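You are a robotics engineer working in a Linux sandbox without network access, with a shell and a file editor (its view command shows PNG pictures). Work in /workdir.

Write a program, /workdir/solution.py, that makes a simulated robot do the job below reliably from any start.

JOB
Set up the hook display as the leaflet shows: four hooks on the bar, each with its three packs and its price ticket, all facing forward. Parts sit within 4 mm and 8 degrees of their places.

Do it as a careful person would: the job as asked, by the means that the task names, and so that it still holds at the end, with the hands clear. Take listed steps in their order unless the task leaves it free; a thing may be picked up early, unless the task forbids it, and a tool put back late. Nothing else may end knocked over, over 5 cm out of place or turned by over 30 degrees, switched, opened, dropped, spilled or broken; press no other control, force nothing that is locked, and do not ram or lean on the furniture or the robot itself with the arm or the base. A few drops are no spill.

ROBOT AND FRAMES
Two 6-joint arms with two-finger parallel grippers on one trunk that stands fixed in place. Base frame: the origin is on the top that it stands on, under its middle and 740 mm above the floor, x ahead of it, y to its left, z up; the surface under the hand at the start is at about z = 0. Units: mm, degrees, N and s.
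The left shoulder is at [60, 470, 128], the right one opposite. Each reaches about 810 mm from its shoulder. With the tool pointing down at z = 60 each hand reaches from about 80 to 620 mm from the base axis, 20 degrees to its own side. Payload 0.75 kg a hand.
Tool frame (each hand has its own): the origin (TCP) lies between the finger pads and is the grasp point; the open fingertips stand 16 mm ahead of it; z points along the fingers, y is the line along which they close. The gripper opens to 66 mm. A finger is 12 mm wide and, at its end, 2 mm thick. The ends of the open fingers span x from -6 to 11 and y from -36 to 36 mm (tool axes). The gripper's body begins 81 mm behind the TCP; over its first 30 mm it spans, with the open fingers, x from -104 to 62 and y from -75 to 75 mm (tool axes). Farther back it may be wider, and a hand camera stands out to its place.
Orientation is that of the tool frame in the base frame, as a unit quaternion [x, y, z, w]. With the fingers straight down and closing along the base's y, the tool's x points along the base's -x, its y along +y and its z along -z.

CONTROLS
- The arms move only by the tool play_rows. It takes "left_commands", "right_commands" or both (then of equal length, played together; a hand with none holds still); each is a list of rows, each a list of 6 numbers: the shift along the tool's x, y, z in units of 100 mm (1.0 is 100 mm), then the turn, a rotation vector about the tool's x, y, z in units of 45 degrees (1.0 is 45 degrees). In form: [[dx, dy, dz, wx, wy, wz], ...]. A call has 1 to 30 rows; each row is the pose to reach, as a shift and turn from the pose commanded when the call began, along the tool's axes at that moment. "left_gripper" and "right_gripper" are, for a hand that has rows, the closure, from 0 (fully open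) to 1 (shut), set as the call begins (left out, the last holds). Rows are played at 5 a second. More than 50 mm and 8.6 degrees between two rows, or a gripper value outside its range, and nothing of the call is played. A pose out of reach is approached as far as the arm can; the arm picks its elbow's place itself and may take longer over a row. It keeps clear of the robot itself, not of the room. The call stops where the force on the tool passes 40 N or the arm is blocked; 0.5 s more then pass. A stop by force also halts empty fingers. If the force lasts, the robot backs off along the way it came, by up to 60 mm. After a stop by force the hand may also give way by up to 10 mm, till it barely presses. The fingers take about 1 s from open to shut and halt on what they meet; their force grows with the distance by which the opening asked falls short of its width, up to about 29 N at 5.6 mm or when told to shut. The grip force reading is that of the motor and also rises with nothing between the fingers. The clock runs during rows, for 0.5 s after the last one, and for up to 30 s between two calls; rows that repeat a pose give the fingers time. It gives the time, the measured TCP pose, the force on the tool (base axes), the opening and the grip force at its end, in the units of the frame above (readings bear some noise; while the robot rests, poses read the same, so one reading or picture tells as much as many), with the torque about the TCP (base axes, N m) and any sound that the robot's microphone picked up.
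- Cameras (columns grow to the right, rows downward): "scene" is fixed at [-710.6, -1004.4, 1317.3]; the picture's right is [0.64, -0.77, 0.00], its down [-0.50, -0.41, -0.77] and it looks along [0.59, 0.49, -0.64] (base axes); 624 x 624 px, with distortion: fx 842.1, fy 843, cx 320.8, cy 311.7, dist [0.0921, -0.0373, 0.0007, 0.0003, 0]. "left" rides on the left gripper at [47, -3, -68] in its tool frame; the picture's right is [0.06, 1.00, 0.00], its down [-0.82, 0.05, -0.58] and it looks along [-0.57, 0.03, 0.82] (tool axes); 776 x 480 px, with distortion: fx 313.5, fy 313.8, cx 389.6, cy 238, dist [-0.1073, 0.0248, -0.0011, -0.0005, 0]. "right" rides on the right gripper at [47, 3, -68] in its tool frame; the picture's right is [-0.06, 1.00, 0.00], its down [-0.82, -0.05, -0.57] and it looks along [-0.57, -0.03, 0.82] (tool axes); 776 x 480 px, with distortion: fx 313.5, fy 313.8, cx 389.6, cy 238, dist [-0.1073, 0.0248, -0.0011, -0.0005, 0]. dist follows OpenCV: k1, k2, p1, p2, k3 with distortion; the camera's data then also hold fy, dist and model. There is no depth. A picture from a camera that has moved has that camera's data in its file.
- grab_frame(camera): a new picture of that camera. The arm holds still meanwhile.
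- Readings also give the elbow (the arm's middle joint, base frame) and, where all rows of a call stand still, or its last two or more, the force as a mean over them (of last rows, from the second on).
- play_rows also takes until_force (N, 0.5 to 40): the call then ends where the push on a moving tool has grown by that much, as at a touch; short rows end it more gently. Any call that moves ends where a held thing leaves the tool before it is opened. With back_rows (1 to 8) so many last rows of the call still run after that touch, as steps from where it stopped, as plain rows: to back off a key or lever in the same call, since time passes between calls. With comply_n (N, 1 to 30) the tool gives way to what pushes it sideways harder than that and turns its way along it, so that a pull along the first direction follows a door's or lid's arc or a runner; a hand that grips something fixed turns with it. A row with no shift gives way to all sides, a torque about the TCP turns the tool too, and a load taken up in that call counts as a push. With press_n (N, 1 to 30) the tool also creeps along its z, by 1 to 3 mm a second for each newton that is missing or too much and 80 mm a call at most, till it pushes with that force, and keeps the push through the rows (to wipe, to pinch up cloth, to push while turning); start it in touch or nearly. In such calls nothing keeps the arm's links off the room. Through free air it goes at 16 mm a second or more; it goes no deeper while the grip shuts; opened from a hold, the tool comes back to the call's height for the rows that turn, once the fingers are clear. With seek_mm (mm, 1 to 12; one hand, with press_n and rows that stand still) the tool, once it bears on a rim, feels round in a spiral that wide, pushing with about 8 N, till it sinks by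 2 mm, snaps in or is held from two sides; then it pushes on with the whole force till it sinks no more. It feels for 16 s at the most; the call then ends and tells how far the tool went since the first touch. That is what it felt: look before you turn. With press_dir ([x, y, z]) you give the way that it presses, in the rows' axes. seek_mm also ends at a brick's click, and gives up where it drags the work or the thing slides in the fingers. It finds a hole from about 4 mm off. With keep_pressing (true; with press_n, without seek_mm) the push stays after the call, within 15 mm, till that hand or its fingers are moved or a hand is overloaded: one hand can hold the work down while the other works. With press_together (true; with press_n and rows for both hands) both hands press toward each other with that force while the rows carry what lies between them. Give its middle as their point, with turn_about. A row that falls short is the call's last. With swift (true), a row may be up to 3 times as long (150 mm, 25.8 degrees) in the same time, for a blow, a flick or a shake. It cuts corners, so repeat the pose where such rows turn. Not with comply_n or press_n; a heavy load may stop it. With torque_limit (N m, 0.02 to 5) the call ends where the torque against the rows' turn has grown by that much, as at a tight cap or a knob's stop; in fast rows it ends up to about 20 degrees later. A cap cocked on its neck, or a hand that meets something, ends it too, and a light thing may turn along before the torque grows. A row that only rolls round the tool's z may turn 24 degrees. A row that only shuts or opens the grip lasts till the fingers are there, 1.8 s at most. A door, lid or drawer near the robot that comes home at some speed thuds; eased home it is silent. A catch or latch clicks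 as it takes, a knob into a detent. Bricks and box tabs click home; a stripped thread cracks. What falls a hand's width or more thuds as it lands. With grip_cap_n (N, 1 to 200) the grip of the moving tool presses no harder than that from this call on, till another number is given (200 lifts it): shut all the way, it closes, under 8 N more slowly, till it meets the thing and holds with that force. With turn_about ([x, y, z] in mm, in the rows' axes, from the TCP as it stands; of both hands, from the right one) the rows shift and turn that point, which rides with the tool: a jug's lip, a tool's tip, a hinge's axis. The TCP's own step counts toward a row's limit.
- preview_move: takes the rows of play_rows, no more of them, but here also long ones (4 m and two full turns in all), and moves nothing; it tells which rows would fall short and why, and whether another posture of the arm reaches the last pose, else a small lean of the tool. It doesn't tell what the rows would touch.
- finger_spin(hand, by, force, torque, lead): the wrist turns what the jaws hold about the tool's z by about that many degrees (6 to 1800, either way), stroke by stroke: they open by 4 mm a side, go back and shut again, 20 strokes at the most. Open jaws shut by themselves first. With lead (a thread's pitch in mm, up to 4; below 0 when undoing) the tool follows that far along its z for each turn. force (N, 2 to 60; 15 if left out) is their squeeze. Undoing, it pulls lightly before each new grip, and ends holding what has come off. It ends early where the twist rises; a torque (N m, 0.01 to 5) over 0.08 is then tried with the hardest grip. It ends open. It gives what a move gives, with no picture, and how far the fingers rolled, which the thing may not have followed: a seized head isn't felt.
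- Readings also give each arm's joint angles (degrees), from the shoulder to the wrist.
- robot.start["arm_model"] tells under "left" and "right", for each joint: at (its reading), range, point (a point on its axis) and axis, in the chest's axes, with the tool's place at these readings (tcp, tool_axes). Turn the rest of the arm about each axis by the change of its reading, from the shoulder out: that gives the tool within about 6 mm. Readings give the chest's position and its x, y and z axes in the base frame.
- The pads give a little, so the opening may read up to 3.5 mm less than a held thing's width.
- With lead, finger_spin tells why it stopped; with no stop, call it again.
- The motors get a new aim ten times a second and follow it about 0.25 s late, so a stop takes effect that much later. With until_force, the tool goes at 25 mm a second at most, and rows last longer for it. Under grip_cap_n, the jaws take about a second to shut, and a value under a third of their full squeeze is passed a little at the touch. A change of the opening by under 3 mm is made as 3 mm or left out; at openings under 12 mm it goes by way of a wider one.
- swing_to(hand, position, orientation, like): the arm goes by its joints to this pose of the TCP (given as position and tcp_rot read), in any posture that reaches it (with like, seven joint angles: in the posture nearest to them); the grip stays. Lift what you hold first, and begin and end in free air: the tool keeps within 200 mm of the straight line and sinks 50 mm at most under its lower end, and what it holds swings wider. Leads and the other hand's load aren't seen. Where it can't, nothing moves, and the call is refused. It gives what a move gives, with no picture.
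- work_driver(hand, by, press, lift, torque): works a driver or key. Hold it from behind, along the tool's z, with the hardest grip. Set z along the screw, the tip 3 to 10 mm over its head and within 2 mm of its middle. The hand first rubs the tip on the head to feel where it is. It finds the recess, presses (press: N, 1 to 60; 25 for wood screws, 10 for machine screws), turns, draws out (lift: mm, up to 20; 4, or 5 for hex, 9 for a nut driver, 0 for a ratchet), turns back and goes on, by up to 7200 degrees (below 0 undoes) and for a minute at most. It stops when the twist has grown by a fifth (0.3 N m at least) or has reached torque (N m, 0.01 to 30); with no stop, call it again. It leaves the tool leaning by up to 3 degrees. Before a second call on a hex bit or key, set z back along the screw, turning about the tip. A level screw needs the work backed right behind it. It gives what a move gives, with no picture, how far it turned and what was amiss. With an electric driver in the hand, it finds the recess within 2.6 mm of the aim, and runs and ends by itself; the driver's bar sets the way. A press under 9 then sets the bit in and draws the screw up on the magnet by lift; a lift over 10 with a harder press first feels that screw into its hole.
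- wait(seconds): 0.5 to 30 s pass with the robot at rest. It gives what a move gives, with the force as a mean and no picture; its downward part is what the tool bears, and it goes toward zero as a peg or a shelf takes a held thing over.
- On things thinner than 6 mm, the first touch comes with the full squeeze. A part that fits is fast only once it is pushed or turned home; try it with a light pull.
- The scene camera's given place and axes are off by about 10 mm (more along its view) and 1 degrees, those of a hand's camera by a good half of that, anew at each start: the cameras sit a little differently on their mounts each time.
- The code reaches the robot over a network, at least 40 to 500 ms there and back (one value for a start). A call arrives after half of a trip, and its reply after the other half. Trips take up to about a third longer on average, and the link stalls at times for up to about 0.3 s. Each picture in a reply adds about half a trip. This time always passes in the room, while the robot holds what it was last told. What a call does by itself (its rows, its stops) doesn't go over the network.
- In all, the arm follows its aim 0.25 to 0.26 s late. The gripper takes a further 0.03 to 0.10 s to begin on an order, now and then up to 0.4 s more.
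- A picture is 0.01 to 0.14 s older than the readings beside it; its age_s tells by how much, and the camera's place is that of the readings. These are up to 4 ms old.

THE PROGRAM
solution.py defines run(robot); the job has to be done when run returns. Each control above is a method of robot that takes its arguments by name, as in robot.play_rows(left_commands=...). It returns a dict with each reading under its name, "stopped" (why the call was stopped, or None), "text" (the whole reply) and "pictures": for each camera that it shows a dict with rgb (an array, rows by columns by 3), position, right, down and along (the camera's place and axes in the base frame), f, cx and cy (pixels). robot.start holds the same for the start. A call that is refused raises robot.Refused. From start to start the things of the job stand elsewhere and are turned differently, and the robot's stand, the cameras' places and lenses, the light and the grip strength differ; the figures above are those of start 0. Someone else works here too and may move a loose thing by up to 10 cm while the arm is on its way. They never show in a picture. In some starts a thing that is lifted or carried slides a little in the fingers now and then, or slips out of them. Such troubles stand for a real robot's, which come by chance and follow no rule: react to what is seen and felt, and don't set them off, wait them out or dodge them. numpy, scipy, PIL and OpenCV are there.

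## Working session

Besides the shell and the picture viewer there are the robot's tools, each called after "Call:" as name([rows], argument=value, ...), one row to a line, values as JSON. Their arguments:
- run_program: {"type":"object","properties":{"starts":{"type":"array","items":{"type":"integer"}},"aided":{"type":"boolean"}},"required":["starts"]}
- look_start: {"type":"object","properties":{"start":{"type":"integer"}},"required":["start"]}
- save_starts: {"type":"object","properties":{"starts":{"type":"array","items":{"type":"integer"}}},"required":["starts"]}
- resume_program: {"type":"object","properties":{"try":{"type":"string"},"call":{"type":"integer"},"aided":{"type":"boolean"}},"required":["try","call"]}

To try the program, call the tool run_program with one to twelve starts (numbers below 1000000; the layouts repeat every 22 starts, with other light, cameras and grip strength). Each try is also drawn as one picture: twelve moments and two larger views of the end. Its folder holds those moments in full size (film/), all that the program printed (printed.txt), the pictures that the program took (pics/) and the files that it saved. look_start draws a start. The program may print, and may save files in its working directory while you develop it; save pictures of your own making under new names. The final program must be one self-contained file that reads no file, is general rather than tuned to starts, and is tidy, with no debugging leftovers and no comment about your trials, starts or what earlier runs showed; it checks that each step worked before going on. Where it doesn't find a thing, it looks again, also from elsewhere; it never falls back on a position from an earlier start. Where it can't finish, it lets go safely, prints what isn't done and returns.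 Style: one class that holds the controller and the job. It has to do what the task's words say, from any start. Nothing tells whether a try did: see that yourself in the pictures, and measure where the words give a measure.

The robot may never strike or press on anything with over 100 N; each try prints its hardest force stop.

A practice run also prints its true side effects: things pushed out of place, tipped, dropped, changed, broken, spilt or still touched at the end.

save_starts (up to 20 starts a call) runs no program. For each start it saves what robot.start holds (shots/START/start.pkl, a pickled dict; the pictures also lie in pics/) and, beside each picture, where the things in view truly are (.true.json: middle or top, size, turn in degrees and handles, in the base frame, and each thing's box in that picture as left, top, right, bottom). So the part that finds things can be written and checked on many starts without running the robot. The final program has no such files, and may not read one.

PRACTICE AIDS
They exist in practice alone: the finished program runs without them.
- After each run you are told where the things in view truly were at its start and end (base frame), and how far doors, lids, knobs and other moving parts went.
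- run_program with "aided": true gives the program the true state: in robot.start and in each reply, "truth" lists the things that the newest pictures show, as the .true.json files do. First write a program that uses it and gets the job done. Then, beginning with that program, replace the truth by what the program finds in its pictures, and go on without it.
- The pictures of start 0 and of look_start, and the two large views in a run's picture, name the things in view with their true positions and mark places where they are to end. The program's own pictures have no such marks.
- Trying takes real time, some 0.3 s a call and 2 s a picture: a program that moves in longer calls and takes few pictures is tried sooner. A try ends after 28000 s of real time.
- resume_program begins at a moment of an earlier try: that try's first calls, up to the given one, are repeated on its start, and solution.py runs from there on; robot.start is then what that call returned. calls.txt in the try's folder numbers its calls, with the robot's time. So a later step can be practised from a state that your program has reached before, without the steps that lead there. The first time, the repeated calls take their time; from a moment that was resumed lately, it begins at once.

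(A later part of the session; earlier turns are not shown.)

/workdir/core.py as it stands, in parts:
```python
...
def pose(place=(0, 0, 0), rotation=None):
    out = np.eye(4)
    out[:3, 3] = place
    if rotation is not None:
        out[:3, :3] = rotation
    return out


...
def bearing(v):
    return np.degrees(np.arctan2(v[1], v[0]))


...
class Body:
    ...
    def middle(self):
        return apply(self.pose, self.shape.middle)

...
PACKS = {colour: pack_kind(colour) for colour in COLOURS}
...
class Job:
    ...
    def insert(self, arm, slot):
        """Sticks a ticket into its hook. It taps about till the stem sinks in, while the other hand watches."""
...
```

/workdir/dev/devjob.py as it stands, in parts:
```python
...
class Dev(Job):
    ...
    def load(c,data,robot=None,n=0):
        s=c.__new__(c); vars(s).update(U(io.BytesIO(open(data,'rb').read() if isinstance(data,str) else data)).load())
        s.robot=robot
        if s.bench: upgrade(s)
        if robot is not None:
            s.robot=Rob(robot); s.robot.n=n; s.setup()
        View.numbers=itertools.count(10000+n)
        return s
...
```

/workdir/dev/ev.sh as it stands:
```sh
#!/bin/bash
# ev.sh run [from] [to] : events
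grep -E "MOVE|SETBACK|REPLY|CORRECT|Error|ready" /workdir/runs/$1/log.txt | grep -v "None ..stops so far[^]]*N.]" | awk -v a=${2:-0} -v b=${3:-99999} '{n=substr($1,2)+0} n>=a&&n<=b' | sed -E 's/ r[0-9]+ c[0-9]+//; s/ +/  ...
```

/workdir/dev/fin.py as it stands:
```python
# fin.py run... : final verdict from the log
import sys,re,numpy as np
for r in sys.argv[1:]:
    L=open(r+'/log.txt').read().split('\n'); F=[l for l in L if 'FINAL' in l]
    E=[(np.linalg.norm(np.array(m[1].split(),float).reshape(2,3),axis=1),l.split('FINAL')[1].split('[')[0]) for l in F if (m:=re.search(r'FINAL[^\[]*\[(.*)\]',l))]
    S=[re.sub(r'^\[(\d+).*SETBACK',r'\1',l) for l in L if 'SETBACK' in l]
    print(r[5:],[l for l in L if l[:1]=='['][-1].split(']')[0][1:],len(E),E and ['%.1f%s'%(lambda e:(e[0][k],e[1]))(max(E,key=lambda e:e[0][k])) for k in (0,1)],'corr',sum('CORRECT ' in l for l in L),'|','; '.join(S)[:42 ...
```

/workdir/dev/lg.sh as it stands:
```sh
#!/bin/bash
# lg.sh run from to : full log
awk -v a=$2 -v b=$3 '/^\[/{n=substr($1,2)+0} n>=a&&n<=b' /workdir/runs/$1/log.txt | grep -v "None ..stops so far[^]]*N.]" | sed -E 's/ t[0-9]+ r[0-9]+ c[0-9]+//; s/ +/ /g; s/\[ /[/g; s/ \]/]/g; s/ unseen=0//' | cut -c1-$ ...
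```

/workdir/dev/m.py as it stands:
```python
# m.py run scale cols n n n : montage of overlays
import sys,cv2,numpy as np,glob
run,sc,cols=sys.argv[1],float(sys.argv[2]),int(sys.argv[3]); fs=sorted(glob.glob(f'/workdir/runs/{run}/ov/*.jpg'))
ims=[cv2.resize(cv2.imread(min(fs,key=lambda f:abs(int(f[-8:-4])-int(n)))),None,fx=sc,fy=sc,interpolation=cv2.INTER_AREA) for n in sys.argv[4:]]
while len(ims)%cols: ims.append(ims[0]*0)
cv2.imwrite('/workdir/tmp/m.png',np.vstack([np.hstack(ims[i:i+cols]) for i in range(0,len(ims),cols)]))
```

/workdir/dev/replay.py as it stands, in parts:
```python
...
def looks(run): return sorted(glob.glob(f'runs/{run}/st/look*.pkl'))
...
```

Call:
run_program(starts=[44,46,49,50,52,53,54,56,57,58,61,62], aided=true)

```text
start 44: the program ran to its end; ended at 1810 s after 970 calls; force stops 0; side effects: none; picture: runs/032_start44/film.png
truly, at the start (base frame, mm): display hook middle [604.0, 237.0, 23.0], turned -105.0 degrees; green price ticket middle [412.0, -428.0, 27.0], turned -90.0 degrees; scourer pack middle [70.0, -324.0, 52.0], turned -51.0 degrees; scourer pack middle [161.0, -34.0, 52.0], turned -92.0 degrees; scourer pack middle [202.0, -127.0, 52.0], turned 69.0 degrees; display hook middle [269.0, 310.0, 23.0], turned 23.0 degrees; blue price ticket middle [412.0, -332.0, 27.0], turned -90.0 degrees; rim block pack middle [361.0, 434.0, 62.0], turned 140.0 degrees; rim block pack middle [339.0, 0.0, 62.0], turned 133.0 degrees; rim block pack middle [259.0, 432.0, 62.0], turned 94.0 degrees; display hook middle [77.0, 172.0, 23.0], turned -74.0 degrees; red price ticket middle [468.0, -428.0, 27.0], turned -90.0 degrees; lint sheet pack middle [248.0, -274.0, 67.0], turned -112.0 degrees; lint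 sheet pack middle [153.0, 322.0, 67.0], turned -76.0 degrees; lint sheet pack middle [425.0, 407.0, 67.0], turned 55.0 degrees; display hook middle [302.0, 99.0, 23.0], turned 38.0 degrees
truly, at the end (base frame, mm): display hook middle [384.0, 31.0, 196.0], turned -90.0 degrees; green price ticket middle [433.0, 118.0, 232.0], turned -90.0 degrees; scourer pack middle [353.0, 119.0, 147.0], turned -90.0 degrees; scourer pack middle [411.0, 119.0, 147.0], turned -90.0 degrees; scourer pack middle [382.0, 119.0, 147.0], turned -90.0 degrees; display hook middle [384.0, -149.0, 196.0], turned -90.0 degrees; blue price ticket middle [433.0, 30.0, 232.0], turned -90.0 degrees; rim block pack middle [352.0, 31.0, 137.0], turned -90.0 degrees; rim block pack middle [410.0, 31.0, 137.0], turned -90.0 degrees; rim block pack middle [382.0, 31.0, 137.0], turned -90.0 degrees; display hook middle [384.0, 119.0, 196.0], turned -90.0 degrees; red price ticket middle [433.0, -59.0, 232.0], turned -90.0 degrees; lint sheet pack middle [410.0, -59.0, 132.0], turned -90.0 degrees; lint sheet pack middle [381.0, -59.0, 132.0], turned -90.0 degrees; lint sheet pack middle [355.0, -59.0, 132.0], turned -90.0 degrees; display hook middle [384.0, -59.0, 196.0], turned -90.0 degrees
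The display is set up.

start 46: the program ran to its end; ended at 2230 s after 1238 calls; force stops 1, the hardest at 40 N; side effects: none; picture: runs/032_start46/film.png
truly, at the start (base frame, mm): display hook middle [236.0, 391.0, 23.0], turned 110.0 degrees; green price ticket middle [412.0, -428.0, 27.0], turned -90.0 degrees; scourer pack middle [228.0, -84.0, 52.0], turned -132.0 degrees; scourer pack middle [173.0, 71.0, 52.0], turned 144.0 degrees; scourer pack middle [156.0, -113.0, 52.0], turned -72.0 degrees; display hook middle [632.0, 121.0, 23.0], turned 26.0 degrees; blue price ticket middle [412.0, -332.0, 27.0], turned -90.0 degrees; rim block pack middle [339.0, 345.0, 62.0], turned -117.0 degrees; rim block pack middle [268.0, 23.0, 62.0], turned 168.0 degrees; rim block pack middle [403.0, 296.0, 62.0], turned -116.0 degrees; display hook middle [389.0, -23.0, 23.0], turned -132.0 degrees; red price ticket middle [468.0, -428.0, 27.0], turned -90.0 degrees; lint sheet pack middle [336.0, -483.0, 67.0], turned 67.0 degrees; lint sheet pack middle [201.0, 153.0, 67.0], turned 164.0 degrees; lint sheet pack middle [590.0, 267.0, 67.0], turned -105.0 degrees; display hook middle [509.0, 26.0, 23.0], turned 18.0 degrees
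truly, at the end (base frame, mm): display hook middle [384.0, 30.0, 196.0], turned -90.0 degrees; green price ticket middle [377.0, 287.0, 2.0], turned 177.0 degrees; scourer pack middle [431.0, 109.0, 52.0], turned -89.0 degrees; scourer pack middle [409.0, 120.0, 147.0], turned -90.0 degrees; scourer pack middle [381.0, 120.0, 147.0], turned -90.0 degrees; display hook middle [384.0, -60.0, 196.0], turned -90.0 degrees; blue price ticket middle [412.0, -332.0, 27.0], turned -90.0 degrees; rim block pack middle [382.0, 30.0, 137.0], turned -90.0 degrees; rim block pack middle [410.0, 30.0, 137.0], turned -90.0 degrees; rim block pack middle [353.0, 30.0, 137.0], turned -90.0 degrees; display hook middle [384.0, -150.0, 196.0], turned -90.0 degrees; red price ticket middle [432.0, -60.0, 232.0], turned -90.0 degrees; lint sheet pack middle [408.0, -60.0, 132.0], turned -90.0 degrees; lint sheet pack middle [381.0, -59.0, 132.0], turned -90.0 degrees; lint sheet pack middle [352.0, -60.0, 132.0], turned -90.0 degrees; display hook middle [384.0, 120.0, 196.0], turned -90.0 degrees
crash dev cap

start 49: the program ran to its end; ended at 1231 s after 697 calls; force stops 0; side effects: none; picture: runs/032_start49/film.png
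truly, at the start (base frame, mm): display hook middle [247.0, 404.0, 23.0], turned -88.0 degrees; green price ticket middle [412.0, -528.0, 27.0], turned -90.0 degrees; scourer pack middle [224.0, -148.0, 52.0], turned -170.0 degrees; scourer pack middle [118.0, -44.0, 52.0], turned -22.0 degrees; scourer pack middle [284.0, -594.0, 52.0], turned -10.0 degrees; display hook middle [393.0, 335.0, 23.0], turned 50.0 degrees; blue price ticket middle [412.0, -432.0, 27.0], turned -90.0 degrees; rim block pack middle [357.0, -69.0, 62.0], turned -13.0 degrees; rim block pack middle [395.0, -192.0, 62.0], turned -170.0 degrees; rim block pack middle [268.0, -29.0, 62.0], turned 86.0 degrees; display hook middle [319.0, 36.0, 23.0], turned -173.0 degrees; red price ticket middle [468.0, -528.0, 27.0], turned -90.0 degrees; lint sheet pack middle [226.0, -534.0, 67.0], turned -1.0 degrees; lint sheet pack middle [511.0, 264.0, 67.0], turned 80.0 degrees; lint sheet pack middle [328.0, 204.0, 67.0], turned -85.0 degrees; display hook middle [633.0, 442.0, 23.0], turned 134.0 degrees
truly, at the end (base frame, mm): display hook middle [384.0, 20.0, 196.0], turned -90.0 degrees; green price ticket middle [433.0, 21.0, 232.0], turned -90.0 degrees; scourer pack middle [354.0, 20.0, 147.0], turned -90.0 degrees; scourer pack middle [382.0, 20.0, 147.0], turned -90.0 degrees; scourer pack middle [410.0, 20.0, 147.0], turned -90.0 degrees; display hook middle [384.0, -249.0, 196.0], turned -90.0 degrees; blue price ticket middle [433.0, -69.0, 232.0], turned -90.0 degrees; rim block pack middle [411.0, -69.0, 137.0], turned -90.0 degrees; rim block pack middle [382.0, -69.0, 137.0], turned -90.0 degrees; rim block pack middle [354.0, -69.0, 137.0], turned -90.0 degrees; display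 hook middle [384.0, -160.0, 196.0], turned -90.0 degrees; red price ticket middle [433.0, -160.0, 232.0], turned -90.0 degrees; lint sheet pack middle [411.0, -160.0, 132.0], turned -90.0 degrees; lint sheet pack middle [355.0, -160.0, 132.0], turned -90.0 degrees; lint sheet pack middle [383.0, -160.0, 132.0], turned -90.0 degrees; display hook middle [384.0, -69.0, 196.0], turned -90.0 degrees
The display is set up.

start 50: the program ran to its end; ended at 1874 s after 911 calls; force stops 0; side effects: none; picture: runs/032_start50/film.png
truly, at the start (base frame, mm): display hook middle [516.0, 462.0, 23.0], turned 149.0 degrees; green price ticket middle [362.0, -478.0, 27.0], turned -90.0 degrees; scourer pack middle [279.0, -442.0, 52.0], turned 153.0 degrees; scourer pack middle [305.0, 64.0, 52.0], turned 78.0 degrees; scourer pack middle [339.0, -35.0, 52.0], turned 60.0 degrees; display hook middle [166.0, 69.0, 23.0], turned -35.0 degrees; blue price ticket middle [362.0, -382.0, 27.0], turned -90.0 degrees; rim block pack middle [190.0, -50.0, 62.0], turned -87.0 degrees; rim block pack middle [486.0, -130.0, 62.0], turned -76.0 degrees; rim block pack middle [246.0, 249.0, 62.0], turned 44.0 degrees; display hook middle [542.0, 14.0, 23.0], turned 100.0 degrees; red price ticket middle [418.0, -478.0, 27.0], turned -90.0 degrees; lint sheet pack middle [374.0, -306.0, 67.0], turned 149.0 degrees; lint sheet pack middle [107.0, 271.0, 67.0], turned -72.0 degrees; lint sheet pack middle [358.0, 381.0, 67.0], turned -83.0 degrees; display hook middle [582.0, 157.0, 23.0], turned 177.0 degrees
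truly, at the end (base frame, mm): display hook middle [334.0, 71.0, 196.0], turned -90.0 degrees; green price ticket middle [383.0, 71.0, 232.0], turned -89.0 degrees; scourer pack middle [303.0, 71.0, 147.0], turned -90.0 degrees; scourer pack middle [360.0, 71.0, 147.0], turned -90.0 degrees; scourer pack middle [332.0, 71.0, 147.0], turned -90.0 degrees; display hook middle [334.0, -200.0, 196.0], turned -90.0 degrees; blue price ticket middle [383.0, -20.0, 232.0], turned -91.0 degrees; rim block pack middle [360.0, -20.0, 137.0], turned -90.0 degrees; rim block pack middle [303.0, -20.0, 137.0], turned -90.0 degrees; rim block pack middle [332.0, -20.0, 137.0], turned -90.0 degrees; display hook middle [334.0, -110.0, 196.0], turned -90.0 degrees; red price ticket middle [383.0, -110.0, 232.0], turned -90.0 degrees; lint sheet pack middle [360.0, -110.0, 132.0], turned -90.0 degrees; lint sheet pack middle [332.0, -110.0, 132.0], turned -90.0 degrees; lint sheet pack middle [305.0, -110.0, 132.0], turned -90.0 degrees; display hook middle [334.0, -20.0, 196.0], turned -90.0 degrees
crash dev cap

start 52: the program ran to its end; ended at 1846 s after 881 calls; force stops 0; side effects: none; picture: runs/032_start52/film.png
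truly, at the start (base frame, mm): display hook middle [594.0, 228.0, 23.0], turned 1.0 degrees; green price ticket middle [412.0, -328.0, 27.0], turned -90.0 degrees; scourer pack middle [142.0, 97.0, 52.0], turned 139.0 degrees; scourer pack middle [207.0, -175.0, 52.0], turned -2.0 degrees; display hook middle [650.0, 487.0, 23.0], turned 152.0 degrees; blue price ticket middle [412.0, -232.0, 27.0], turned -90.0 degrees; rim block pack middle [139.0, 303.0, 62.0], turned -90.0 degrees; rim block pack middle [322.0, -48.0, 62.0], turned 138.0 degrees; rim block pack middle [289.0, 135.0, 62.0], turned -76.0 degrees; display hook middle [347.0, 415.0, 23.0], turned 172.0 degrees; red price ticket middle [468.0, -328.0, 27.0], turned -90.0 degrees; lint sheet pack middle [150.0, -75.0, 67.0], turned 13.0 degrees; lint sheet pack middle [358.0, 117.0, 67.0], turned -166.0 degrees; lint sheet pack middle [495.0, 292.0, 67.0], turned 164.0 degrees; display hook middle [315.0, 586.0, 23.0], turned -65.0 degrees; yellow price ticket middle [468.0, -232.0, 27.0], turned -90.0 degrees
truly, at the end (base frame, mm): display hook middle [384.0, -50.0, 196.0], turned -90.0 degrees; green price ticket middle [433.0, 218.0, 232.0], turned -90.0 degrees; scourer pack middle [354.0, 218.0, 147.0], turned -90.0 degrees; scourer pack middle [411.0, 218.0, 147.0], turned -90.0 degrees; scourer pack middle [382.0, 218.0, 147.0], turned -90.0 degrees; display hook middle [384.0, 40.0, 196.0], turned -90.0 degrees; blue price ticket middle [403.0, 129.0, 198.0], turned 90.0 degrees; rim block pack middle [409.0, 129.0, 137.0], turned -90.0 degrees; rim block pack middle [381.0, 129.0, 137.0], turned -90.0 degrees; rim block pack middle [353.0, 129.0, 137.0], turned -90.0 degrees; display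 hook middle [384.0, 218.0, 196.0], turned -90.0 degrees; red price ticket middle [433.0, 40.0, 232.0], turned -91.0 degrees; lint sheet pack middle [352.0, 40.0, 132.0], turned -90.0 degrees; lint sheet pack middle [382.0, 40.0, 132.0], turned -90.0 degrees; lint sheet pack middle [410.0, 40.0, 132.0], turned -90.0 degrees; display hook middle [384.0, 129.0, 196.0], turned -90.0 degrees
crash dev cap

start 53: the program ran to its end; ended at 473 s after 182 calls; force stops 0; side effects: none; picture: runs/032_start53/film.png
truly, at the start (base frame, mm): display hook middle [608.0, 502.0, 23.0], turned 105.0 degrees; green price ticket middle [412.0, -428.0, 27.0], turned -90.0 degrees; scourer pack middle [363.0, -513.0, 52.0], turned -156.0 degrees; scourer pack middle [221.0, 221.0, 52.0], turned -54.0 degrees; scourer pack middle [223.0, -376.0, 52.0], turned 79.0 degrees; display hook middle [426.0, 516.0, 23.0], turned 113.0 degrees; blue price ticket middle [412.0, -332.0, 27.0], turned -90.0 degrees; rim block pack middle [577.0, 404.0, 62.0], turned 7.0 degrees; rim block pack middle [392.0, -88.0, 62.0], turned 140.0 degrees; rim block pack middle [285.0, 296.0, 62.0], turned -27.0 degrees; display hook middle [668.0, 207.0, 23.0], turned 33.0 degrees; red price ticket middle [468.0, -428.0, 27.0], turned -90.0 degrees; lint sheet pack middle [245.0, -536.0, 67.0], turned 167.0 degrees; lint sheet pack middle [62.0, 278.0, 67.0], turned 23.0 degrees; lint sheet pack middle [302.0, 105.0, 67.0], turned -81.0 degrees; yellow price ticket middle [468.0, -332.0, 27.0], turned -90.0 degrees
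truly, at the end (base frame, mm): display hook middle [385.0, -151.0, 197.0], turned -90.0 degrees; green price ticket middle [412.0, -428.0, 27.0], turned -90.0 degrees; scourer pack middle [363.0, -513.0, 52.0], turned -156.0 degrees; scourer pack middle [221.0, 221.0, 52.0], turned -54.0 degrees; scourer pack middle [223.0, -376.0, 52.0], turned 79.0 degrees; display hook middle [385.0, 120.0, 197.0], turned -90.0 degrees; blue price ticket middle [412.0, -332.0, 27.0], turned -90.0 degrees; rim block pack middle [577.0, 404.0, 62.0], turned 7.0 degrees; rim block pack middle [203.0, -121.0, 62.0], turned 162.0 degrees; rim block pack middle [285.0, 296.0, 62.0], turned -27.0 degrees; display hook middle [385.0, 31.0, 198.0], turned -90.0 degrees; red price ticket middle [468.0, -428.0, 27.0], turned -90.0 degrees; lint sheet pack middle [245.0, -536.0, 67.0], turned 167.0 degrees; lint sheet pack middle [62.0, 278.0, 67.0], turned 23.0 degrees; lint sheet pack middle [253.0, 55.0, 67.0], turned -89.0 degrees; yellow price ticket middle [468.0, -332.0, 27.0], turned -90.0 degrees
crash dev cap

start 54: the program ran to its end; ended at 1560 s after 818 calls; force stops 0; side effects: none; picture: runs/032_start54/film.png
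truly, at the start (base frame, mm): display hook middle [191.0, 504.0, 23.0], turned -144.0 degrees; green price ticket middle [412.0, -328.0, 27.0], turned -90.0 degrees; scourer pack middle [89.0, -218.0, 52.0], turned -26.0 degrees; scourer pack middle [374.0, 515.0, 52.0], turned 35.0 degrees; scourer pack middle [314.0, -39.0, 52.0], turned -16.0 degrees; display hook middle [516.0, 467.0, 23.0], turned -22.0 degrees; blue price ticket middle [412.0, -232.0, 27.0], turned -90.0 degrees; rim block pack middle [331.0, 417.0, 62.0], turned 172.0 degrees; rim block pack middle [389.0, 59.0, 62.0], turned -70.0 degrees; rim block pack middle [522.0, 663.0, 62.0], turned 149.0 degrees; display hook middle [345.0, 637.0, 23.0], turned -115.0 degrees; red price ticket middle [468.0, -328.0, 27.0], turned -90.0 degrees; lint sheet pack middle [149.0, 12.0, 67.0], turned 101.0 degrees; lint sheet pack middle [243.0, 132.0, 67.0], turned -160.0 degrees; lint sheet pack middle [551.0, 294.0, 67.0], turned 52.0 degrees; yellow price ticket middle [468.0, -232.0, 27.0], turned -90.0 degrees
truly, at the end (base frame, mm): display hook middle [384.0, 129.0, 196.0], turned -90.0 degrees; green price ticket middle [434.0, 220.0, 232.0], turned -90.0 degrees; scourer pack middle [353.0, 221.0, 147.0], turned -90.0 degrees; scourer pack middle [383.0, 221.0, 147.0], turned -90.0 degrees; scourer pack middle [410.0, 221.0, 147.0], turned -90.0 degrees; display hook middle [384.0, 40.0, 196.0], turned -90.0 degrees; blue price ticket middle [404.0, 126.0, 199.0], turned 90.0 degrees; rim block pack middle [410.0, 129.0, 137.0], turned -90.0 degrees; rim block pack middle [382.0, 129.0, 137.0], turned -90.0 degrees; rim block pack middle [353.0, 129.0, 137.0], turned -90.0 degrees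; display hook middle [384.0, 221.0, 196.0], turned -90.0 degrees; red price ticket middle [433.0, 41.0, 232.0], turned -90.0 degrees; lint sheet pack middle [410.0, 40.0, 132.0], turned -90.0 degrees; lint sheet pack middle [382.0, 40.0, 132.0], turned -90.0 degrees; lint sheet pack middle [355.0, 40.0, 132.0], turned -90.0 degrees; display hook middle [384.0, -50.0, 196.0], turned -90.0 degrees
crash dev cap

start 56: the program ran to its end; ended at 1830 s after 892 calls; force stops 0; side effects: none; picture: runs/032_start56/film.png
truly, at the start (base frame, mm): display hook middle [314.0, 616.0, 23.0], turned 150.0 degrees; green price ticket middle [412.0, -328.0, 27.0], turned -90.0 degrees; scourer pack middle [361.0, -173.0, 52.0], turned -41.0 degrees; scourer pack middle [340.0, 61.0, 52.0], turned 127.0 degrees; scourer pack middle [183.0, -72.0, 52.0], turned -70.0 degrees; display hook middle [621.0, 313.0, 23.0], turned 89.0 degrees; blue price ticket middle [412.0, -232.0, 27.0], turned -90.0 degrees; rim block pack middle [171.0, 163.0, 62.0], turned -101.0 degrees; rim block pack middle [142.0, -238.0, 62.0], turned -50.0 degrees; rim block pack middle [153.0, 572.0, 62.0], turned -115.0 degrees; display hook middle [189.0, 333.0, 23.0], turned -163.0 degrees; red price ticket middle [468.0, -328.0, 27.0], turned -90.0 degrees; lint sheet pack middle [404.0, -394.0, 67.0], turned 32.0 degrees; lint sheet pack middle [432.0, 496.0, 67.0], turned -157.0 degrees; lint sheet pack middle [425.0, 646.0, 67.0], turned -142.0 degrees; display hook middle [571.0, 87.0, 23.0], turned -74.0 degrees
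truly, at the end (base frame, mm): display hook middle [384.0, 219.0, 196.0], turned -90.0 degrees; green price ticket middle [433.0, 219.0, 232.0], turned -89.0 degrees; scourer pack middle [354.0, 219.0, 147.0], turned -90.0 degrees; scourer pack middle [409.0, 219.0, 147.0], turned -90.0 degrees; scourer pack middle [382.0, 219.0, 147.0], turned -90.0 degrees; display hook middle [384.0, 40.0, 196.0], turned -90.0 degrees; blue price ticket middle [433.0, 130.0, 232.0], turned -89.0 degrees; rim block pack middle [409.0, 130.0, 137.0], turned -90.0 degrees; rim block pack middle [355.0, 130.0, 137.0], turned -90.0 degrees; rim block pack middle [382.0, 130.0, 137.0], turned -90.0 degrees; display hook middle [384.0, 130.0, 196.0], turned -90.0 degrees; red price ticket middle [433.0, 41.0, 232.0], turned -91.0 degrees; lint sheet pack middle [354.0, 40.0, 132.0], turned -90.0 degrees; lint sheet pack middle [382.0, 40.0, 132.0], turned -90.0 degrees; lint sheet pack middle [410.0, 40.0, 132.0], turned -90.0 degrees; display hook middle [384.0, -48.0, 196.0], turned -90.0 degrees
The display is set up.

start 57: the program ran to its end; ended at 1311 s after 707 calls; force stops 0; side effects: none; picture: runs/032_start57/film.png
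truly, at the start (base frame, mm): display hook middle [378.0, 469.0, 23.0], turned 158.0 degrees; green price ticket middle [412.0, -428.0, 27.0], turned -90.0 degrees; scourer pack middle [332.0, -333.0, 52.0], turned -137.0 degrees; scourer pack middle [510.0, 306.0, 52.0], turned -104.0 degrees; scourer pack middle [354.0, -72.0, 52.0], turned -129.0 degrees; display hook middle [61.0, 325.0, 23.0], turned -98.0 degrees; blue price ticket middle [412.0, -332.0, 27.0], turned -90.0 degrees; rim block pack middle [405.0, 106.0, 62.0], turned -82.0 degrees; rim block pack middle [301.0, 48.0, 62.0], turned 15.0 degrees; rim block pack middle [268.0, 343.0, 62.0], turned 54.0 degrees; display hook middle [260.0, 483.0, 23.0], turned -101.0 degrees; red price ticket middle [468.0, -428.0, 27.0], turned -90.0 degrees; lint sheet pack middle [220.0, -334.0, 67.0], turned -169.0 degrees; lint sheet pack middle [237.0, 111.0, 67.0], turned -164.0 degrees; lint sheet pack middle [461.0, 557.0, 67.0], turned -42.0 degrees; display hook middle [582.0, 331.0, 23.0], turned 18.0 degrees
truly, at the end (base frame, mm): display hook middle [384.0, 119.0, 196.0], turned -90.0 degrees; green price ticket middle [434.0, 119.0, 232.0], turned -90.0 degrees; scourer pack middle [383.0, 119.0, 147.0], turned -90.0 degrees; scourer pack middle [354.0, 119.0, 147.0], turned -90.0 degrees; scourer pack middle [409.0, 119.0, 147.0], turned -90.0 degrees; display hook middle [384.0, -150.0, 196.0], turned -90.0 degrees; blue price ticket middle [433.0, 29.0, 232.0], turned -90.0 degrees; rim block pack middle [382.0, 29.0, 137.0], turned -90.0 degrees; rim block pack middle [354.0, 29.0, 137.0], turned -90.0 degrees; rim block pack middle [411.0, 29.0, 137.0], turned -90.0 degrees; display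 hook middle [384.0, 29.0, 196.0], turned -90.0 degrees; red price ticket middle [433.0, -60.0, 232.0], turned -90.0 degrees; lint sheet pack middle [410.0, -60.0, 132.0], turned -90.0 degrees; lint sheet pack middle [354.0, -60.0, 132.0], turned -90.0 degrees; lint sheet pack middle [381.0, -60.0, 132.0], turned -90.0 degrees; display hook middle [384.0, -60.0, 196.0], turned -90.0 degrees
The display is set up.

start 58: the program ran to its end; ended at 947 s after 356 calls; force stops 0; side effects: none; picture: runs/032_start58/film.png
truly, at the start (base frame, mm): display hook middle [438.0, 346.0, 50.0], turned 89.0 degrees; green price ticket middle [362.0, -478.0, 27.0], turned -90.0 degrees; scourer pack middle [268.0, -496.0, 52.0], turned 1.0 degrees; scourer pack middle [306.0, -18.0, 52.0], turned 142.0 degrees; scourer pack middle [212.0, -278.0, 52.0], turned -70.0 degrees; display hook middle [592.0, 259.0, 23.0], turned 1.0 degrees; blue price ticket middle [362.0, -382.0, 27.0], turned -90.0 degrees; rim block pack middle [231.0, 279.0, 62.0], turned 143.0 degrees; rim block pack middle [200.0, -545.0, 62.0], turned 53.0 degrees; rim block pack middle [76.0, 69.0, 62.0], turned -143.0 degrees; display hook middle [252.0, 441.0, 23.0], turned -150.0 degrees; red price ticket middle [418.0, -478.0, 27.0], turned -90.0 degrees; lint sheet pack middle [217.0, -155.0, 67.0], turned -20.0 degrees; lint sheet pack middle [174.0, 35.0, 67.0], turned 111.0 degrees; lint sheet pack middle [592.0, 384.0, 67.0], turned -85.0 degrees; display hook middle [353.0, 327.0, 23.0], turned 168.0 degrees
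truly, at the end (base frame, mm): display hook middle [438.0, 375.0, 59.0], turned 86.0 degrees; green price ticket middle [362.0, -478.0, 27.0], turned -90.0 degrees; scourer pack middle [268.0, -496.0, 52.0], turned 1.0 degrees; scourer pack middle [156.0, 152.0, 52.0], turned 95.0 degrees; scourer pack middle [213.0, -278.0, 52.0], turned -70.0 degrees; display hook middle [334.0, -200.0, 196.0], turned -90.0 degrees; blue price ticket middle [362.0, -382.0, 27.0], turned -90.0 degrees; rim block pack middle [231.0, 279.0, 62.0], turned 143.0 degrees; rim block pack middle [200.0, -545.0, 62.0], turned 53.0 degrees; rim block pack middle [76.0, 69.0, 62.0], turned -143.0 degrees; display hook middle [335.0, 69.0, 197.0], turned -90.0 degrees; red price ticket middle [418.0, -478.0, 27.0], turned -90.0 degrees; lint sheet pack middle [180.0, -145.0, 67.0], turned -72.0 degrees; lint sheet pack middle [174.0, 35.0, 67.0], turned 111.0 degrees; lint sheet pack middle [181.0, -45.0, 67.0], turned -67.0 degrees; display hook middle [335.0, -20.0, 198.0], turned -90.0 degrees
crash dev cap

start 61: the program ran to its end; ended at 1646 s after 772 calls; force stops 0; side effects: none; picture: runs/032_start61/film.png
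truly, at the start (base frame, mm): display hook middle [636.0, 322.0, 23.0], turned 180.0 degrees; green price ticket middle [412.0, -528.0, 27.0], turned -90.0 degrees; scourer pack middle [615.0, 88.0, 52.0], turned -43.0 degrees; scourer pack middle [331.0, -512.0, 52.0], turned -89.0 degrees; display hook middle [131.0, 290.0, 23.0], turned -50.0 degrees; blue price ticket middle [412.0, -432.0, 27.0], turned -90.0 degrees; rim block pack middle [454.0, 335.0, 62.0], turned 51.0 degrees; rim block pack middle [362.0, 7.0, 62.0], turned 100.0 degrees; rim block pack middle [358.0, 333.0, 62.0], turned -12.0 degrees; display hook middle [284.0, 404.0, 23.0], turned -89.0 degrees; red price ticket middle [468.0, -528.0, 27.0], turned -90.0 degrees; lint sheet pack middle [319.0, -173.0, 67.0], turned -116.0 degrees; lint sheet pack middle [294.0, -38.0, 67.0], turned -154.0 degrees; lint sheet pack middle [237.0, 297.0, 67.0], turned 61.0 degrees; display hook middle [544.0, 242.0, 23.0], turned 32.0 degrees; yellow price ticket middle [468.0, -432.0, 27.0], turned -90.0 degrees
truly, at the end (base frame, mm): display hook middle [384.0, -159.0, 196.0], turned -90.0 degrees; green price ticket middle [433.0, 19.0, 232.0], turned -90.0 degrees; scourer pack middle [410.0, 20.0, 147.0], turned -90.0 degrees; scourer pack middle [353.0, 20.0, 147.0], turned -90.0 degrees; scourer pack middle [382.0, 20.0, 147.0], turned -90.0 degrees; display hook middle [384.0, 20.0, 196.0], turned -90.0 degrees; blue price ticket middle [433.0, -70.0, 232.0], turned -90.0 degrees; rim block pack middle [355.0, -69.0, 137.0], turned -90.0 degrees; rim block pack middle [409.0, -70.0, 137.0], turned -90.0 degrees; rim block pack middle [382.0, -70.0, 137.0], turned -90.0 degrees; display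 hook middle [384.0, -250.0, 196.0], turned -90.0 degrees; red price ticket middle [433.0, -159.0, 232.0], turned -90.0 degrees; lint sheet pack middle [411.0, -159.0, 132.0], turned -90.0 degrees; lint sheet pack middle [383.0, -159.0, 132.0], turned -90.0 degrees; lint sheet pack middle [354.0, -159.0, 132.0], turned -90.0 degrees; display hook middle [384.0, -70.0, 196.0], turned -90.0 degrees
Not done: yellow pack 3.

start 62: the program ran to its end; ended at 1437 s after 728 calls; force stops 0; side effects: none; picture: runs/032_start62/film.png
truly, at the start (base frame, mm): display hook middle [415.0, 420.0, 23.0], turned 162.0 degrees; green price ticket middle [412.0, -528.0, 27.0], turned -90.0 degrees; scourer pack middle [343.0, -78.0, 52.0], turned -177.0 degrees; scourer pack middle [89.0, -199.0, 52.0], turned 38.0 degrees; display hook middle [259.0, 433.0, 23.0], turned -134.0 degrees; blue price ticket middle [412.0, -432.0, 27.0], turned -90.0 degrees; rim block pack middle [515.0, -96.0, 62.0], turned 104.0 degrees; rim block pack middle [340.0, -171.0, 62.0], turned -70.0 degrees; rim block pack middle [266.0, 237.0, 62.0], turned 58.0 degrees; display hook middle [292.0, -58.0, 13.0], turned 159.0 degrees; red price ticket middle [468.0, -528.0, 27.0], turned -90.0 degrees; lint sheet pack middle [321.0, -518.0, 67.0], turned -14.0 degrees; lint sheet pack middle [655.0, 261.0, 67.0], turned -39.0 degrees; lint sheet pack middle [164.0, 217.0, 67.0], turned -137.0 degrees; display hook middle [618.0, -84.0, 23.0], turned 22.0 degrees; yellow price ticket middle [468.0, -432.0, 27.0], turned -90.0 degrees
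truly, at the end (base frame, mm): display hook middle [384.0, 20.0, 196.0], turned -90.0 degrees; green price ticket middle [434.0, 19.0, 232.0], turned -90.0 degrees; scourer pack middle [381.0, 20.0, 147.0], turned -90.0 degrees; scourer pack middle [410.0, 20.0, 147.0], turned -90.0 degrees; scourer pack middle [353.0, 20.0, 147.0], turned -90.0 degrees; display hook middle [384.0, -160.0, 196.0], turned -90.0 degrees; blue price ticket middle [433.0, -70.0, 232.0], turned -90.0 degrees; rim block pack middle [411.0, -70.0, 137.0], turned -90.0 degrees; rim block pack middle [381.0, -70.0, 137.0], turned -90.0 degrees; rim block pack middle [354.0, -70.0, 137.0], turned -90.0 degrees; display hook middle [384.0, -70.0, 196.0], turned -90.0 degrees; lint sheet pack middle [410.0, -160.0, 132.0], turned -90.0 degrees; lint sheet pack middle [355.0, -160.0, 132.0], turned -90.0 degrees; lint sheet pack middle [382.0, -160.0, 132.0], turned -90.0 degrees; display hook middle [384.0, -250.0, 196.0], turned -90.0 degrees; yellow price ticket middle [434.0, -249.0, 232.0], turned -90.0 degrees
The display is set up.
```

```bash
cd /workdir; python dev/fin.py runs/032*
```

```text
032_start44 970 t1810 r2505 c297 20 ['3.5 blue pack 3 ', '2.5 yellow ticket '] corr 4 | 258 a yellow pack slipped out of the right hand; 350 the hand no longer fits at a blue pack; 358 the left arm finds no clear route; 422 a yellow pack slipped out of the right hand; 521 the right arm was stopped; 745 a green pack slid in the right hand
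032_start46 1238 t2230 r3583 c444 0 [] corr 6 | 65 the hand no longer fits at a yellow pack; 78 the fingers missed a hook; 272 the hook cannot be put down as it is held; 554 a yellow pack slipped out of the left hand; 968 a ticket does not go into its hook; 970 the right arm was stopped
032_start49 697 t1230 r1837 c187 20 ['3.9 red pack 3 ', '3.1 green ticket '] corr 0 | 
032_start50 911 t1874 r2573 c353 0 [] corr 0 | 
032_start52 881 t1845 r2460 c261 0 [] corr 3 | 
032_start53 182 t473 r1034 c211 0 [] corr 0 | 
032_start54 818 t1560 r2323 c319 0 [] corr 2 | 
032_start56 892 t1830 r2476 c285 20 ['3.2 green pack 3 ', '3.1 yellow ticket '] corr 9 | 188 the fingers missed a hook
032_start57 707 t1311 r1953 c206 20 ['3.2 yellow pack 3 ', '2.6 blue ticket '] corr 1 | 
032_start58 356 t947 r1574 c370 0 [] corr 0 | 188 the hand no longer fits at a hook; 215 a hook slipped out of the left hand; 227 the hand no longer fits at a hook; 238 the fingers missed a hook; 251 the fingers missed a hook; 262 the fingers missed a hook; 278 a hook slipped out of the left hand; 297 the fingers missed a hook; 356 the fingers missed a hook
032_start61 772 t1645 r2255 c215 20 ['4.6 yellow pack 3 ', '3.7 yellow ticket '] corr 2 | 
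032_start62 728 t1437 r2153 c278 20 ['3.1 yellow pack 3 ', '2.1 red ticket '] corr 2 | 54 the hand no longer fits at a blue pack
```

```bash
cd /workdir && for s in 52 54; do W=130 dev/ev.sh 032_start$s 0 2000 | grep -A12 -m1 "ticket"; done; W=130 dev/ev.sh 032_start50 560 2000;  W=200 dev/ev.sh 032_start44 505 530
```

```text
[584 t1198] MOVE right yellow ticket [473 -227 26] -> yellow ticket cost 1.4 a [0. 0.5 -0.9] c [1. 0. 0.] plan 0.4s
[624 t1275] MOVE right red ticket [474 -323 26] -> red ticket cost 3.2 a [0. 0.8 -0.6] c [1. 0. 0.] plan 0.1s
[653 t1326] MOVE right green ticket [418 -324 27] -> [185 20 208] HANDOVER cost 2.1 a [0. 0.8 -0.6] c [1. 0. 0.] plan 3.0s
[676 t1372] MOVE left green ticket [184 20 216] -> green ticket cost 0.0 a [0. -0.3 -0.9] c [1. -0. 0.] plan 0.0s
[698 t1410] MOVE right blue ticket [417 -226 38] -> [226 26 207] HANDOVER cost 6.6 a [0. 0.3 1. ] c [1. 0. 0.] plan 1.1s
[725 t1468] MOVE left blue ticket [227 34 203 ] -> blue ticket cost 0.0 a [0. -0.3 -0.9] c [1. 0. 0.] plan 0.0s
[780 t1594] NO MOVE for ['blue ticket'] missing ['blue ticket']
[881 t1845] NO MOVE for ['blue ticket'] missing ['blue ticket']
 if COUNT['nomove']>1: raise SystemError('dev cap')
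SystemError: dev cap
[507 t955] MOVE right red ticket [471 -327 26] -> red ticket cost 1.6 a [0. 0.8 -0.6] c [1. 0. 0.] plan 0.3s
[535 t993] MOVE right blue ticket [414 -229 38] -> [203 -36 245] HANDOVER cost 6.7 a [0. 0.3 1. ] c [1. 0. 0.] plan 1.1s
[561 t1041] MOVE left blue ticket [197 -26 239] -> blue ticket cost 0.0 a [0. -0.3 -0.9] c [1. 0. 0.] plan 0.0s
[619 t1166] MOVE right yellow ticket [472 -232 38] -> [175 -24 200] HANDOVER cost 6.2 a [0. -0.3 1. ] c [1. 0. 0.] plan 1.0s
[644 t1213] MOVE left yellow ticket [167 -20 197] -> yellow ticket cost 2.0 a [-0. -0.8 -0.6] c [-1. 0. 0.] plan 0.0s
[672 t1260] MOVE right green ticket [414 -328 27 ] -> [175 -25 203] HANDOVER cost 3.0 a [0. 0.3 -0.9] c [1. 0. 0.] plan 2.7s
[696 t1304] MOVE left green ticket [176 -25 212] -> green ticket cost 0.0 a [-0. -0.6 -0.8] c [1. -0. -0.] plan 0.0s
[714 t1333] NO MOVE for ['blue ticket', 'yellow ticket'] missing ['blue ticket', 'yellow ticket']
[818 t1560] NO MOVE for ['blue ticket', 'yellow ticket'] missing ['blue ticket', 'yellow ticket']
 if COUNT['nomove']>1: raise SystemError('dev cap')
SystemError: dev cap
[577 t1201] MOVE left yellow pack [576 322 55] -> [150 102 81] cost 1.9 a [0.3 0. -1. ] c [0. 1. 0.] plan 0.5s
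[595 t1237] MOVE right yellow pack [152 102 56] -> yellow pack 3 cost 1.2 a [0.3 0. -1. ] c [-0. -1. -0.] plan 0.5s
[615 t1272] MOVE right red ticket [413 -482 27] -> red ticket cost 0.3 a [0. 0.2 -1. ] c [1. 0. 0.] plan 0.3s
[643 t1324] MOVE right blue ticket [357 -385 27] -> blue ticket cost 1.3 a [0. 0.5 -0.9] c [1. 0. 0.] plan 0.3s
[682 t1390] MOVE right green ticket [358 -482 27] -> [142 -56 200] HANDOVER cost 3.6 a [0. 0.3 -0.9] c [1. 0. 0.] plan 2.8s
[706 t1434] MOVE left green ticket [143 -58 210] -> green ticket cost 0.0 a [-0. -0.6 -0.8] c [1. -0. -0.] plan 0.0s
[724 t1462] MOVE right yellow ticket [412 -387 37] -> [164 58 199] HANDOVER cost 5.4 a [0. -0.3 1. ] c [1. 0. 0.] plan 1.9s
[750 t1514] MOVE left yellow ticket [156 63 199] -> [131 -13 216] HANDOVER cost 0.1 a [-0. -0.5 -0.9] c [1. -0. -0.] plan 1.6s
[766 t1549] MOVE right yellow ticket [130 -14 223] -> yellow ticket cost 0.1 a [0. 0.6 -0.8] c [1. -0. 0.] plan 0.0s
[817 t1652] NO MOVE for ['yellow ticket'] missing ['yellow pack', 'yellow ticket']
[911 t1874] NO MOVE for ['yellow ticket'] missing ['yellow pack', 'yellow ticket']
[512 t916] CORRECT yellow pack 2 [2.5 -2. -1.9 -0.1 0. -0.4]
[521 t932] REPLY stopped in row 3 (right hand): the arm was blocked (hand on something outside)
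[521 t932] SETBACK the right arm was stopped
[521 t932] MOVE right yellow pack [389 -145 150] -> [239 -212 81] cost 0.7 a [-0.3 -0. -1. ] c [0. -1. 0.] plan 0.4s
```

```bash
cd /workdir && W=130 dev/ev.sh 032_start46 740 2000 | head -30; W=150 dev/lg.sh 032_start44 512 523; python dev/m.py 032_start44 0.7 2 515 520
```

```text
[968 t1768] SETBACK a ticket does not go into its hook
[968 t1768] MOVE right green ticket [434 111 248] -> [224 19 265] HANDOVER cost 0.3 a [0. 1. -0.1] c [-1. 0. -0.] plan 0.7s
[970 t1775] REPLY stopped in row 10 (right hand): the force on the tool passed its limit at 40 N 
[970 t1775] SETBACK the right arm was stopped
[970 t1775] MOVE right green ticket [435 97 247] -> [225 3.9 240] HANDOVER cost 0.3 a [0. 1. -0.1] c [-1. 0. -0.] plan 0.7s
[987 t1811] MOVE left green ticket [218 8.1 273 ] -> green ticket cost 1.0 a [0. -0.3 -0.9] c [1. 0. -0.] plan 0.0s
[1143 t2036] REPLY None ['heard: thud']
[1167 t2099] CORRECT red pack 3 [-13 -1.1 -3. -0.5 0. 0.3]
[1183 t2125] CORRECTED red pack 3 [-2. -0.1 -2.4 -0.3 0.7 -0.1] | true lint sheet pack [352, -60, 132] yaw -90 tilt 1
[1183 t2125] CORRECT hook 1 [0.1 -17 1.9 -15 -2.5 0.2]
[1200 t2156] CORRECTED hook 1 [-0.5 -0.3 -1.7 0.1 -1.8 -0.1] | true display hook [384, 120, 196] yaw -90 tilt 2
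[1205 t2172] CORRECT green pack 2 [5.4 -0.6 -1.5 -0.2 0.3 0.3]
[1220 t2195] CORRECTED green pack 2 [-0.5 0.4 -1.8 0.4 0.1 0.1] | true scourer pack [381, 120, 147] yaw -90 tilt 1
[1225 t2208] CORRECT green pack 1 [4.5 -0. -0.2 -0.1 -0.3 0. ]
[1238 t2230] CORRECTED green pack 1 [-1.1 -0.1 -1.3 -0.9 0.9 -0.1] | true scourer pack [409, 120, 147] yaw -90 tilt 0
[1238 t2230] NO MOVE for ['green pack 3'] missing []
[1238 t2230] NO MOVE for ['green pack 3'] missing []
[512] look right 0.4s loc=1 [-0.2 0.3 -0.9 -0.1 -0.2 0.] unseen=28
[512] PUT green pack [213.5 -63.4 50.6] err [-1.2 -0.6 -1.4 -0.3 -0.3 -0.3] seen True | true scourer pack [205.0, -71.0, 52.0] yaw -125.0 tilt 0
[512] CORRECT yellow pack 2 [2.5 -2. -1.9 -0.1 0. -0.4]
[515] look right 0.4s loc=1 [0.2 -0.2 -0.1 -0.1 -0.1 -0.] unseen=28
[516] settle(1.6) [-0.2 -0.9 -0.4 0.1 -0.2 -0.] -> [-0.2 -0.9 -0.4 0.1 -0.2 -0.] in 0
[518] carry to [392.1 -142.9 169.3] miss [-0.2 0.7 -0.5] F=[1. 1. -2.4]
[519] look right 0.5s loc=1 [0. 0.1 -0.1 0. 0. 0.] unseen=28 inhand=[2. 0.4 -0.1 -45.2 2.5 -173.4] w=46.9
[521 t932] REPLY stopped in row 3 (right hand): the arm was blocked (hand on something outside); the commanded pose is now the measured one ['stopped 
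[521] SETBACK the right arm was stopped
[521] Setback: the right arm was stopped.
[521] MOVE right yellow pack [389.3 -145.3 150.5] -> [239.6 -212.8 81.7] cost 0.7 approach [-0.3 -0. -1.] closing [0. -1. 0.] plan 0.4s
```

View /workdir/tmp/m.png

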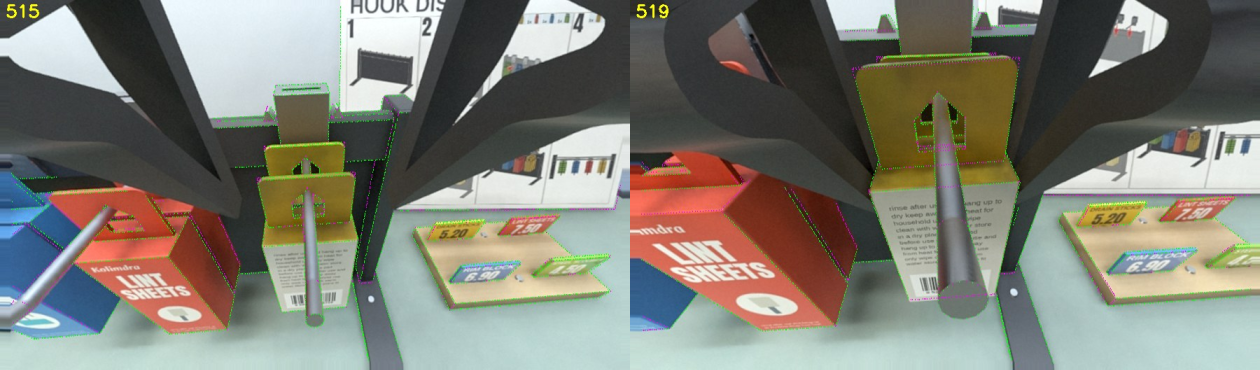

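```bash
cd /workdir && W=130 dev/ev.sh 032_start44 230 600; cat > tmp/t4.py <<'E'
import sys; sys.path.insert(0,'dev')
from devjob import *
from replay import *
for f in looks('032_start44'):
    n=int(f[-8:-4])
    if 405<n<522:
        name,pic,st,tr=pickle.load(open(f,'rb')); s=Dev.load(st)
        o=[(p.middle.round().tolist(),round(bearing(p.pose[:3,0])),round(float(p.front),1),p.slot and p.slot.name[-1]) for p in s.bench.parts if p.kind is PACKS['yellow'] and p.middle[2]>100]
        if n%3==0 or 420<n<440: print(n,o)
E
python tmp/t4.py
```

```text
[247 t463] MOVE right yellow pack [165 -238 57] -> yellow pack 1 cost 0.5 a [0.3 0. -1. ] c [-0. -1. -0.] plan 0.6s
[256 t479] REPLY stopped in row 9 (right hand): the held thing left the tool
[258 t482] SETBACK a yellow pack slipped out of the right hand
[276 t510] MOVE right yellow pack [166 -238 56] -> yellow pack 1 cost 0.5 a [0.3 0. -1. ] c [-0. -1. -0.] plan 0.8s
[296 t542] MOVE left blue pack [214 90 61] -> blue pack 1 cost 0.9 a [0.3 0. -1. ] c [-0. -1. -0.] plan 0.7s
[330 t601] CORRECT hook 2 [-0. -1.6 -1.6 -0. -1.7 -0.1]
[344 t617] CORRECTED hook 2 [0.2 0. -1.7 -0. -1.5 0.1] | true display hook [385, 30, 197] yaw -90 tilt 1
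[344 t617] MOVE left blue pack [420 35 61] -> [164 87 91] cost 4.1 a [-1. 0. -0.] c [-0. -1. -0.] plan 2.5s
[350 t631] SETBACK the hand no longer fits at a blue pack
[350 t631] MOVE left blue pack [420 35 62] -> [239 87 91] cost 4.9 a [1. 0. -0.] c [0. 1. 0.] plan 3.7s
[358 t651] SETBACK the left arm finds no clear route
[358 t651] MOVE left blue pack [421 33 85] -> blue pack 1 cost 0.5 a [1. 0. -0.] c [-0. 1. -0.] plan 0.0s
[369 t684] MOVE left green pack [171 -27 50] -> green pack 1 cost 0.5 a [0.3 0. -1. ] c [-0. -1. -0.] plan 0.6s
[388 t715] MOVE left blue pack [267 440 61] -> blue pack 2 cost 0.6 a [0.3 0. -1. ] c [-0. -1. -0.] plan 0.5s
[409 t752] MOVE right yellow pack [331 -508 56] -> yellow pack 2 cost 1.0 a [0.3 0. -1. ] c [-0. -1. -0.] plan 0.4s
[420 t775] REPLY stopped in row 6 (right hand): the held thing left the tool
[422 t779] SETBACK a yellow pack slipped out of the right hand
[432 t792] MOVE right yellow pack [346 -507 56] -> yellow pack 2 cost 0.4 a [0.3 0. -1. ] c [-0. -1. -0.] plan 0.5s
[454 t825] MOVE left red pack [161 329 66] -> red pack 2 cost 3.1 a [0.7 0. -0.7] c [0. 1. 0.] plan 0.6s
[476 t863] CORRECT red pack 2 [-2.4 -0.4 -1.6 0.1 0.4 0. ]
[493 t880] CORRECTED red pack 2 [-1.4 -0.4 -1.7 -0.1 -0.2 -0. ] | true lint sheet pack [381, -60, 132] yaw -90 tilt 0
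[493 t880] MOVE right green pack [211 -119 51] -> [214 -62 71] cost 1.1 a [0.3 0. -1. ] c [0. 1. 0.] plan 0.9s
[512 t916] CORRECT yellow pack 2 [2.5 -2. -1.9 -0.1 0. -0.4]
[521 t932] REPLY stopped in row 3 (right hand): the arm was blocked (hand on something outside)
[521 t932] SETBACK the right arm was stopped
[521 t932] MOVE right yellow pack [389 -145 150] -> [239 -212 81] cost 0.7 a [-0.3 -0. -1. ] c [0. -1. 0.] plan 0.4s
[535 t961] MOVE right yellow pack [438 -142 57] -> [364 -537 81] cost 7.0 a [-0.8 -0.5 -0.3] c [0.6 -0.8 -0.2] plan 18s
[546 t1005] MOVE right yellow pack [406 -144 84 ] -> [314 -362 81] cost 0.9 a [-0. -1. -0.3] c [1. -0. -0.] plan 0.4s
[557 t1038] MOVE right yellow pack [315 -363 57] -> yellow pack 1 cost 0.5 a [0.3 0. -1. ] c [-0. -1. -0.] plan 0.4s
[580 t1087] MOVE right yellow pack [236 -211 57] -> yellow pack 2 cost 0.6 a [0.3 0. -1. ] c [-0. -1. -0.] plan 0.4s
424 [([420.0, -142.0, 141.0], 0, 4.1, '1')]
426 [([420.0, -142.0, 141.0], 0, 4.1, '1')]
428 [([420.0, -142.0, 141.0], 0, 4.1, '1')]
430 [([420.0, -142.0, 141.0], 0, 4.1, '1')]
432 [([420.0, -142.0, 141.0], 0, 4.1, '1')]
434 [([420.0, -142.0, 141.0], 0, 4.1, '1')]
437 [([420.0, -142.0, 141.0], 0, 4.1, '1')]
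441 [([420.0, -142.0, 141.0], 0, 4.1, '1')]
444 [([420.0, -142.0, 141.0], 0, 4.1, '1'), ([314.0, -142.0, 154.0], 0, 0.0, None)]
471 [([420.0, -143.0, 142.0], 0, 4.1, '1'), ([392.0, -143.0, 142.0], 0, 0.0, '2')]
498 [([420.0, -143.0, 142.0], 0, 4.1, '1'), ([394.0, -145.0, 141.0], 0, 0.0, '2')]
504 [([420.0, -143.0, 142.0], 0, 4.1, '1'), ([394.0, -145.0, 141.0], 0, 0.0, '2')]
507 [([420.0, -143.0, 142.0], 0, 4.1, '1'), ([394.0, -145.0, 141.0], 0, 0.0, '2')]
519 [([420.0, -143.0, 142.0], 0, 4.1, '1'), ([393.0, -144.0, 145.0], 0, 0.0, None)]
```

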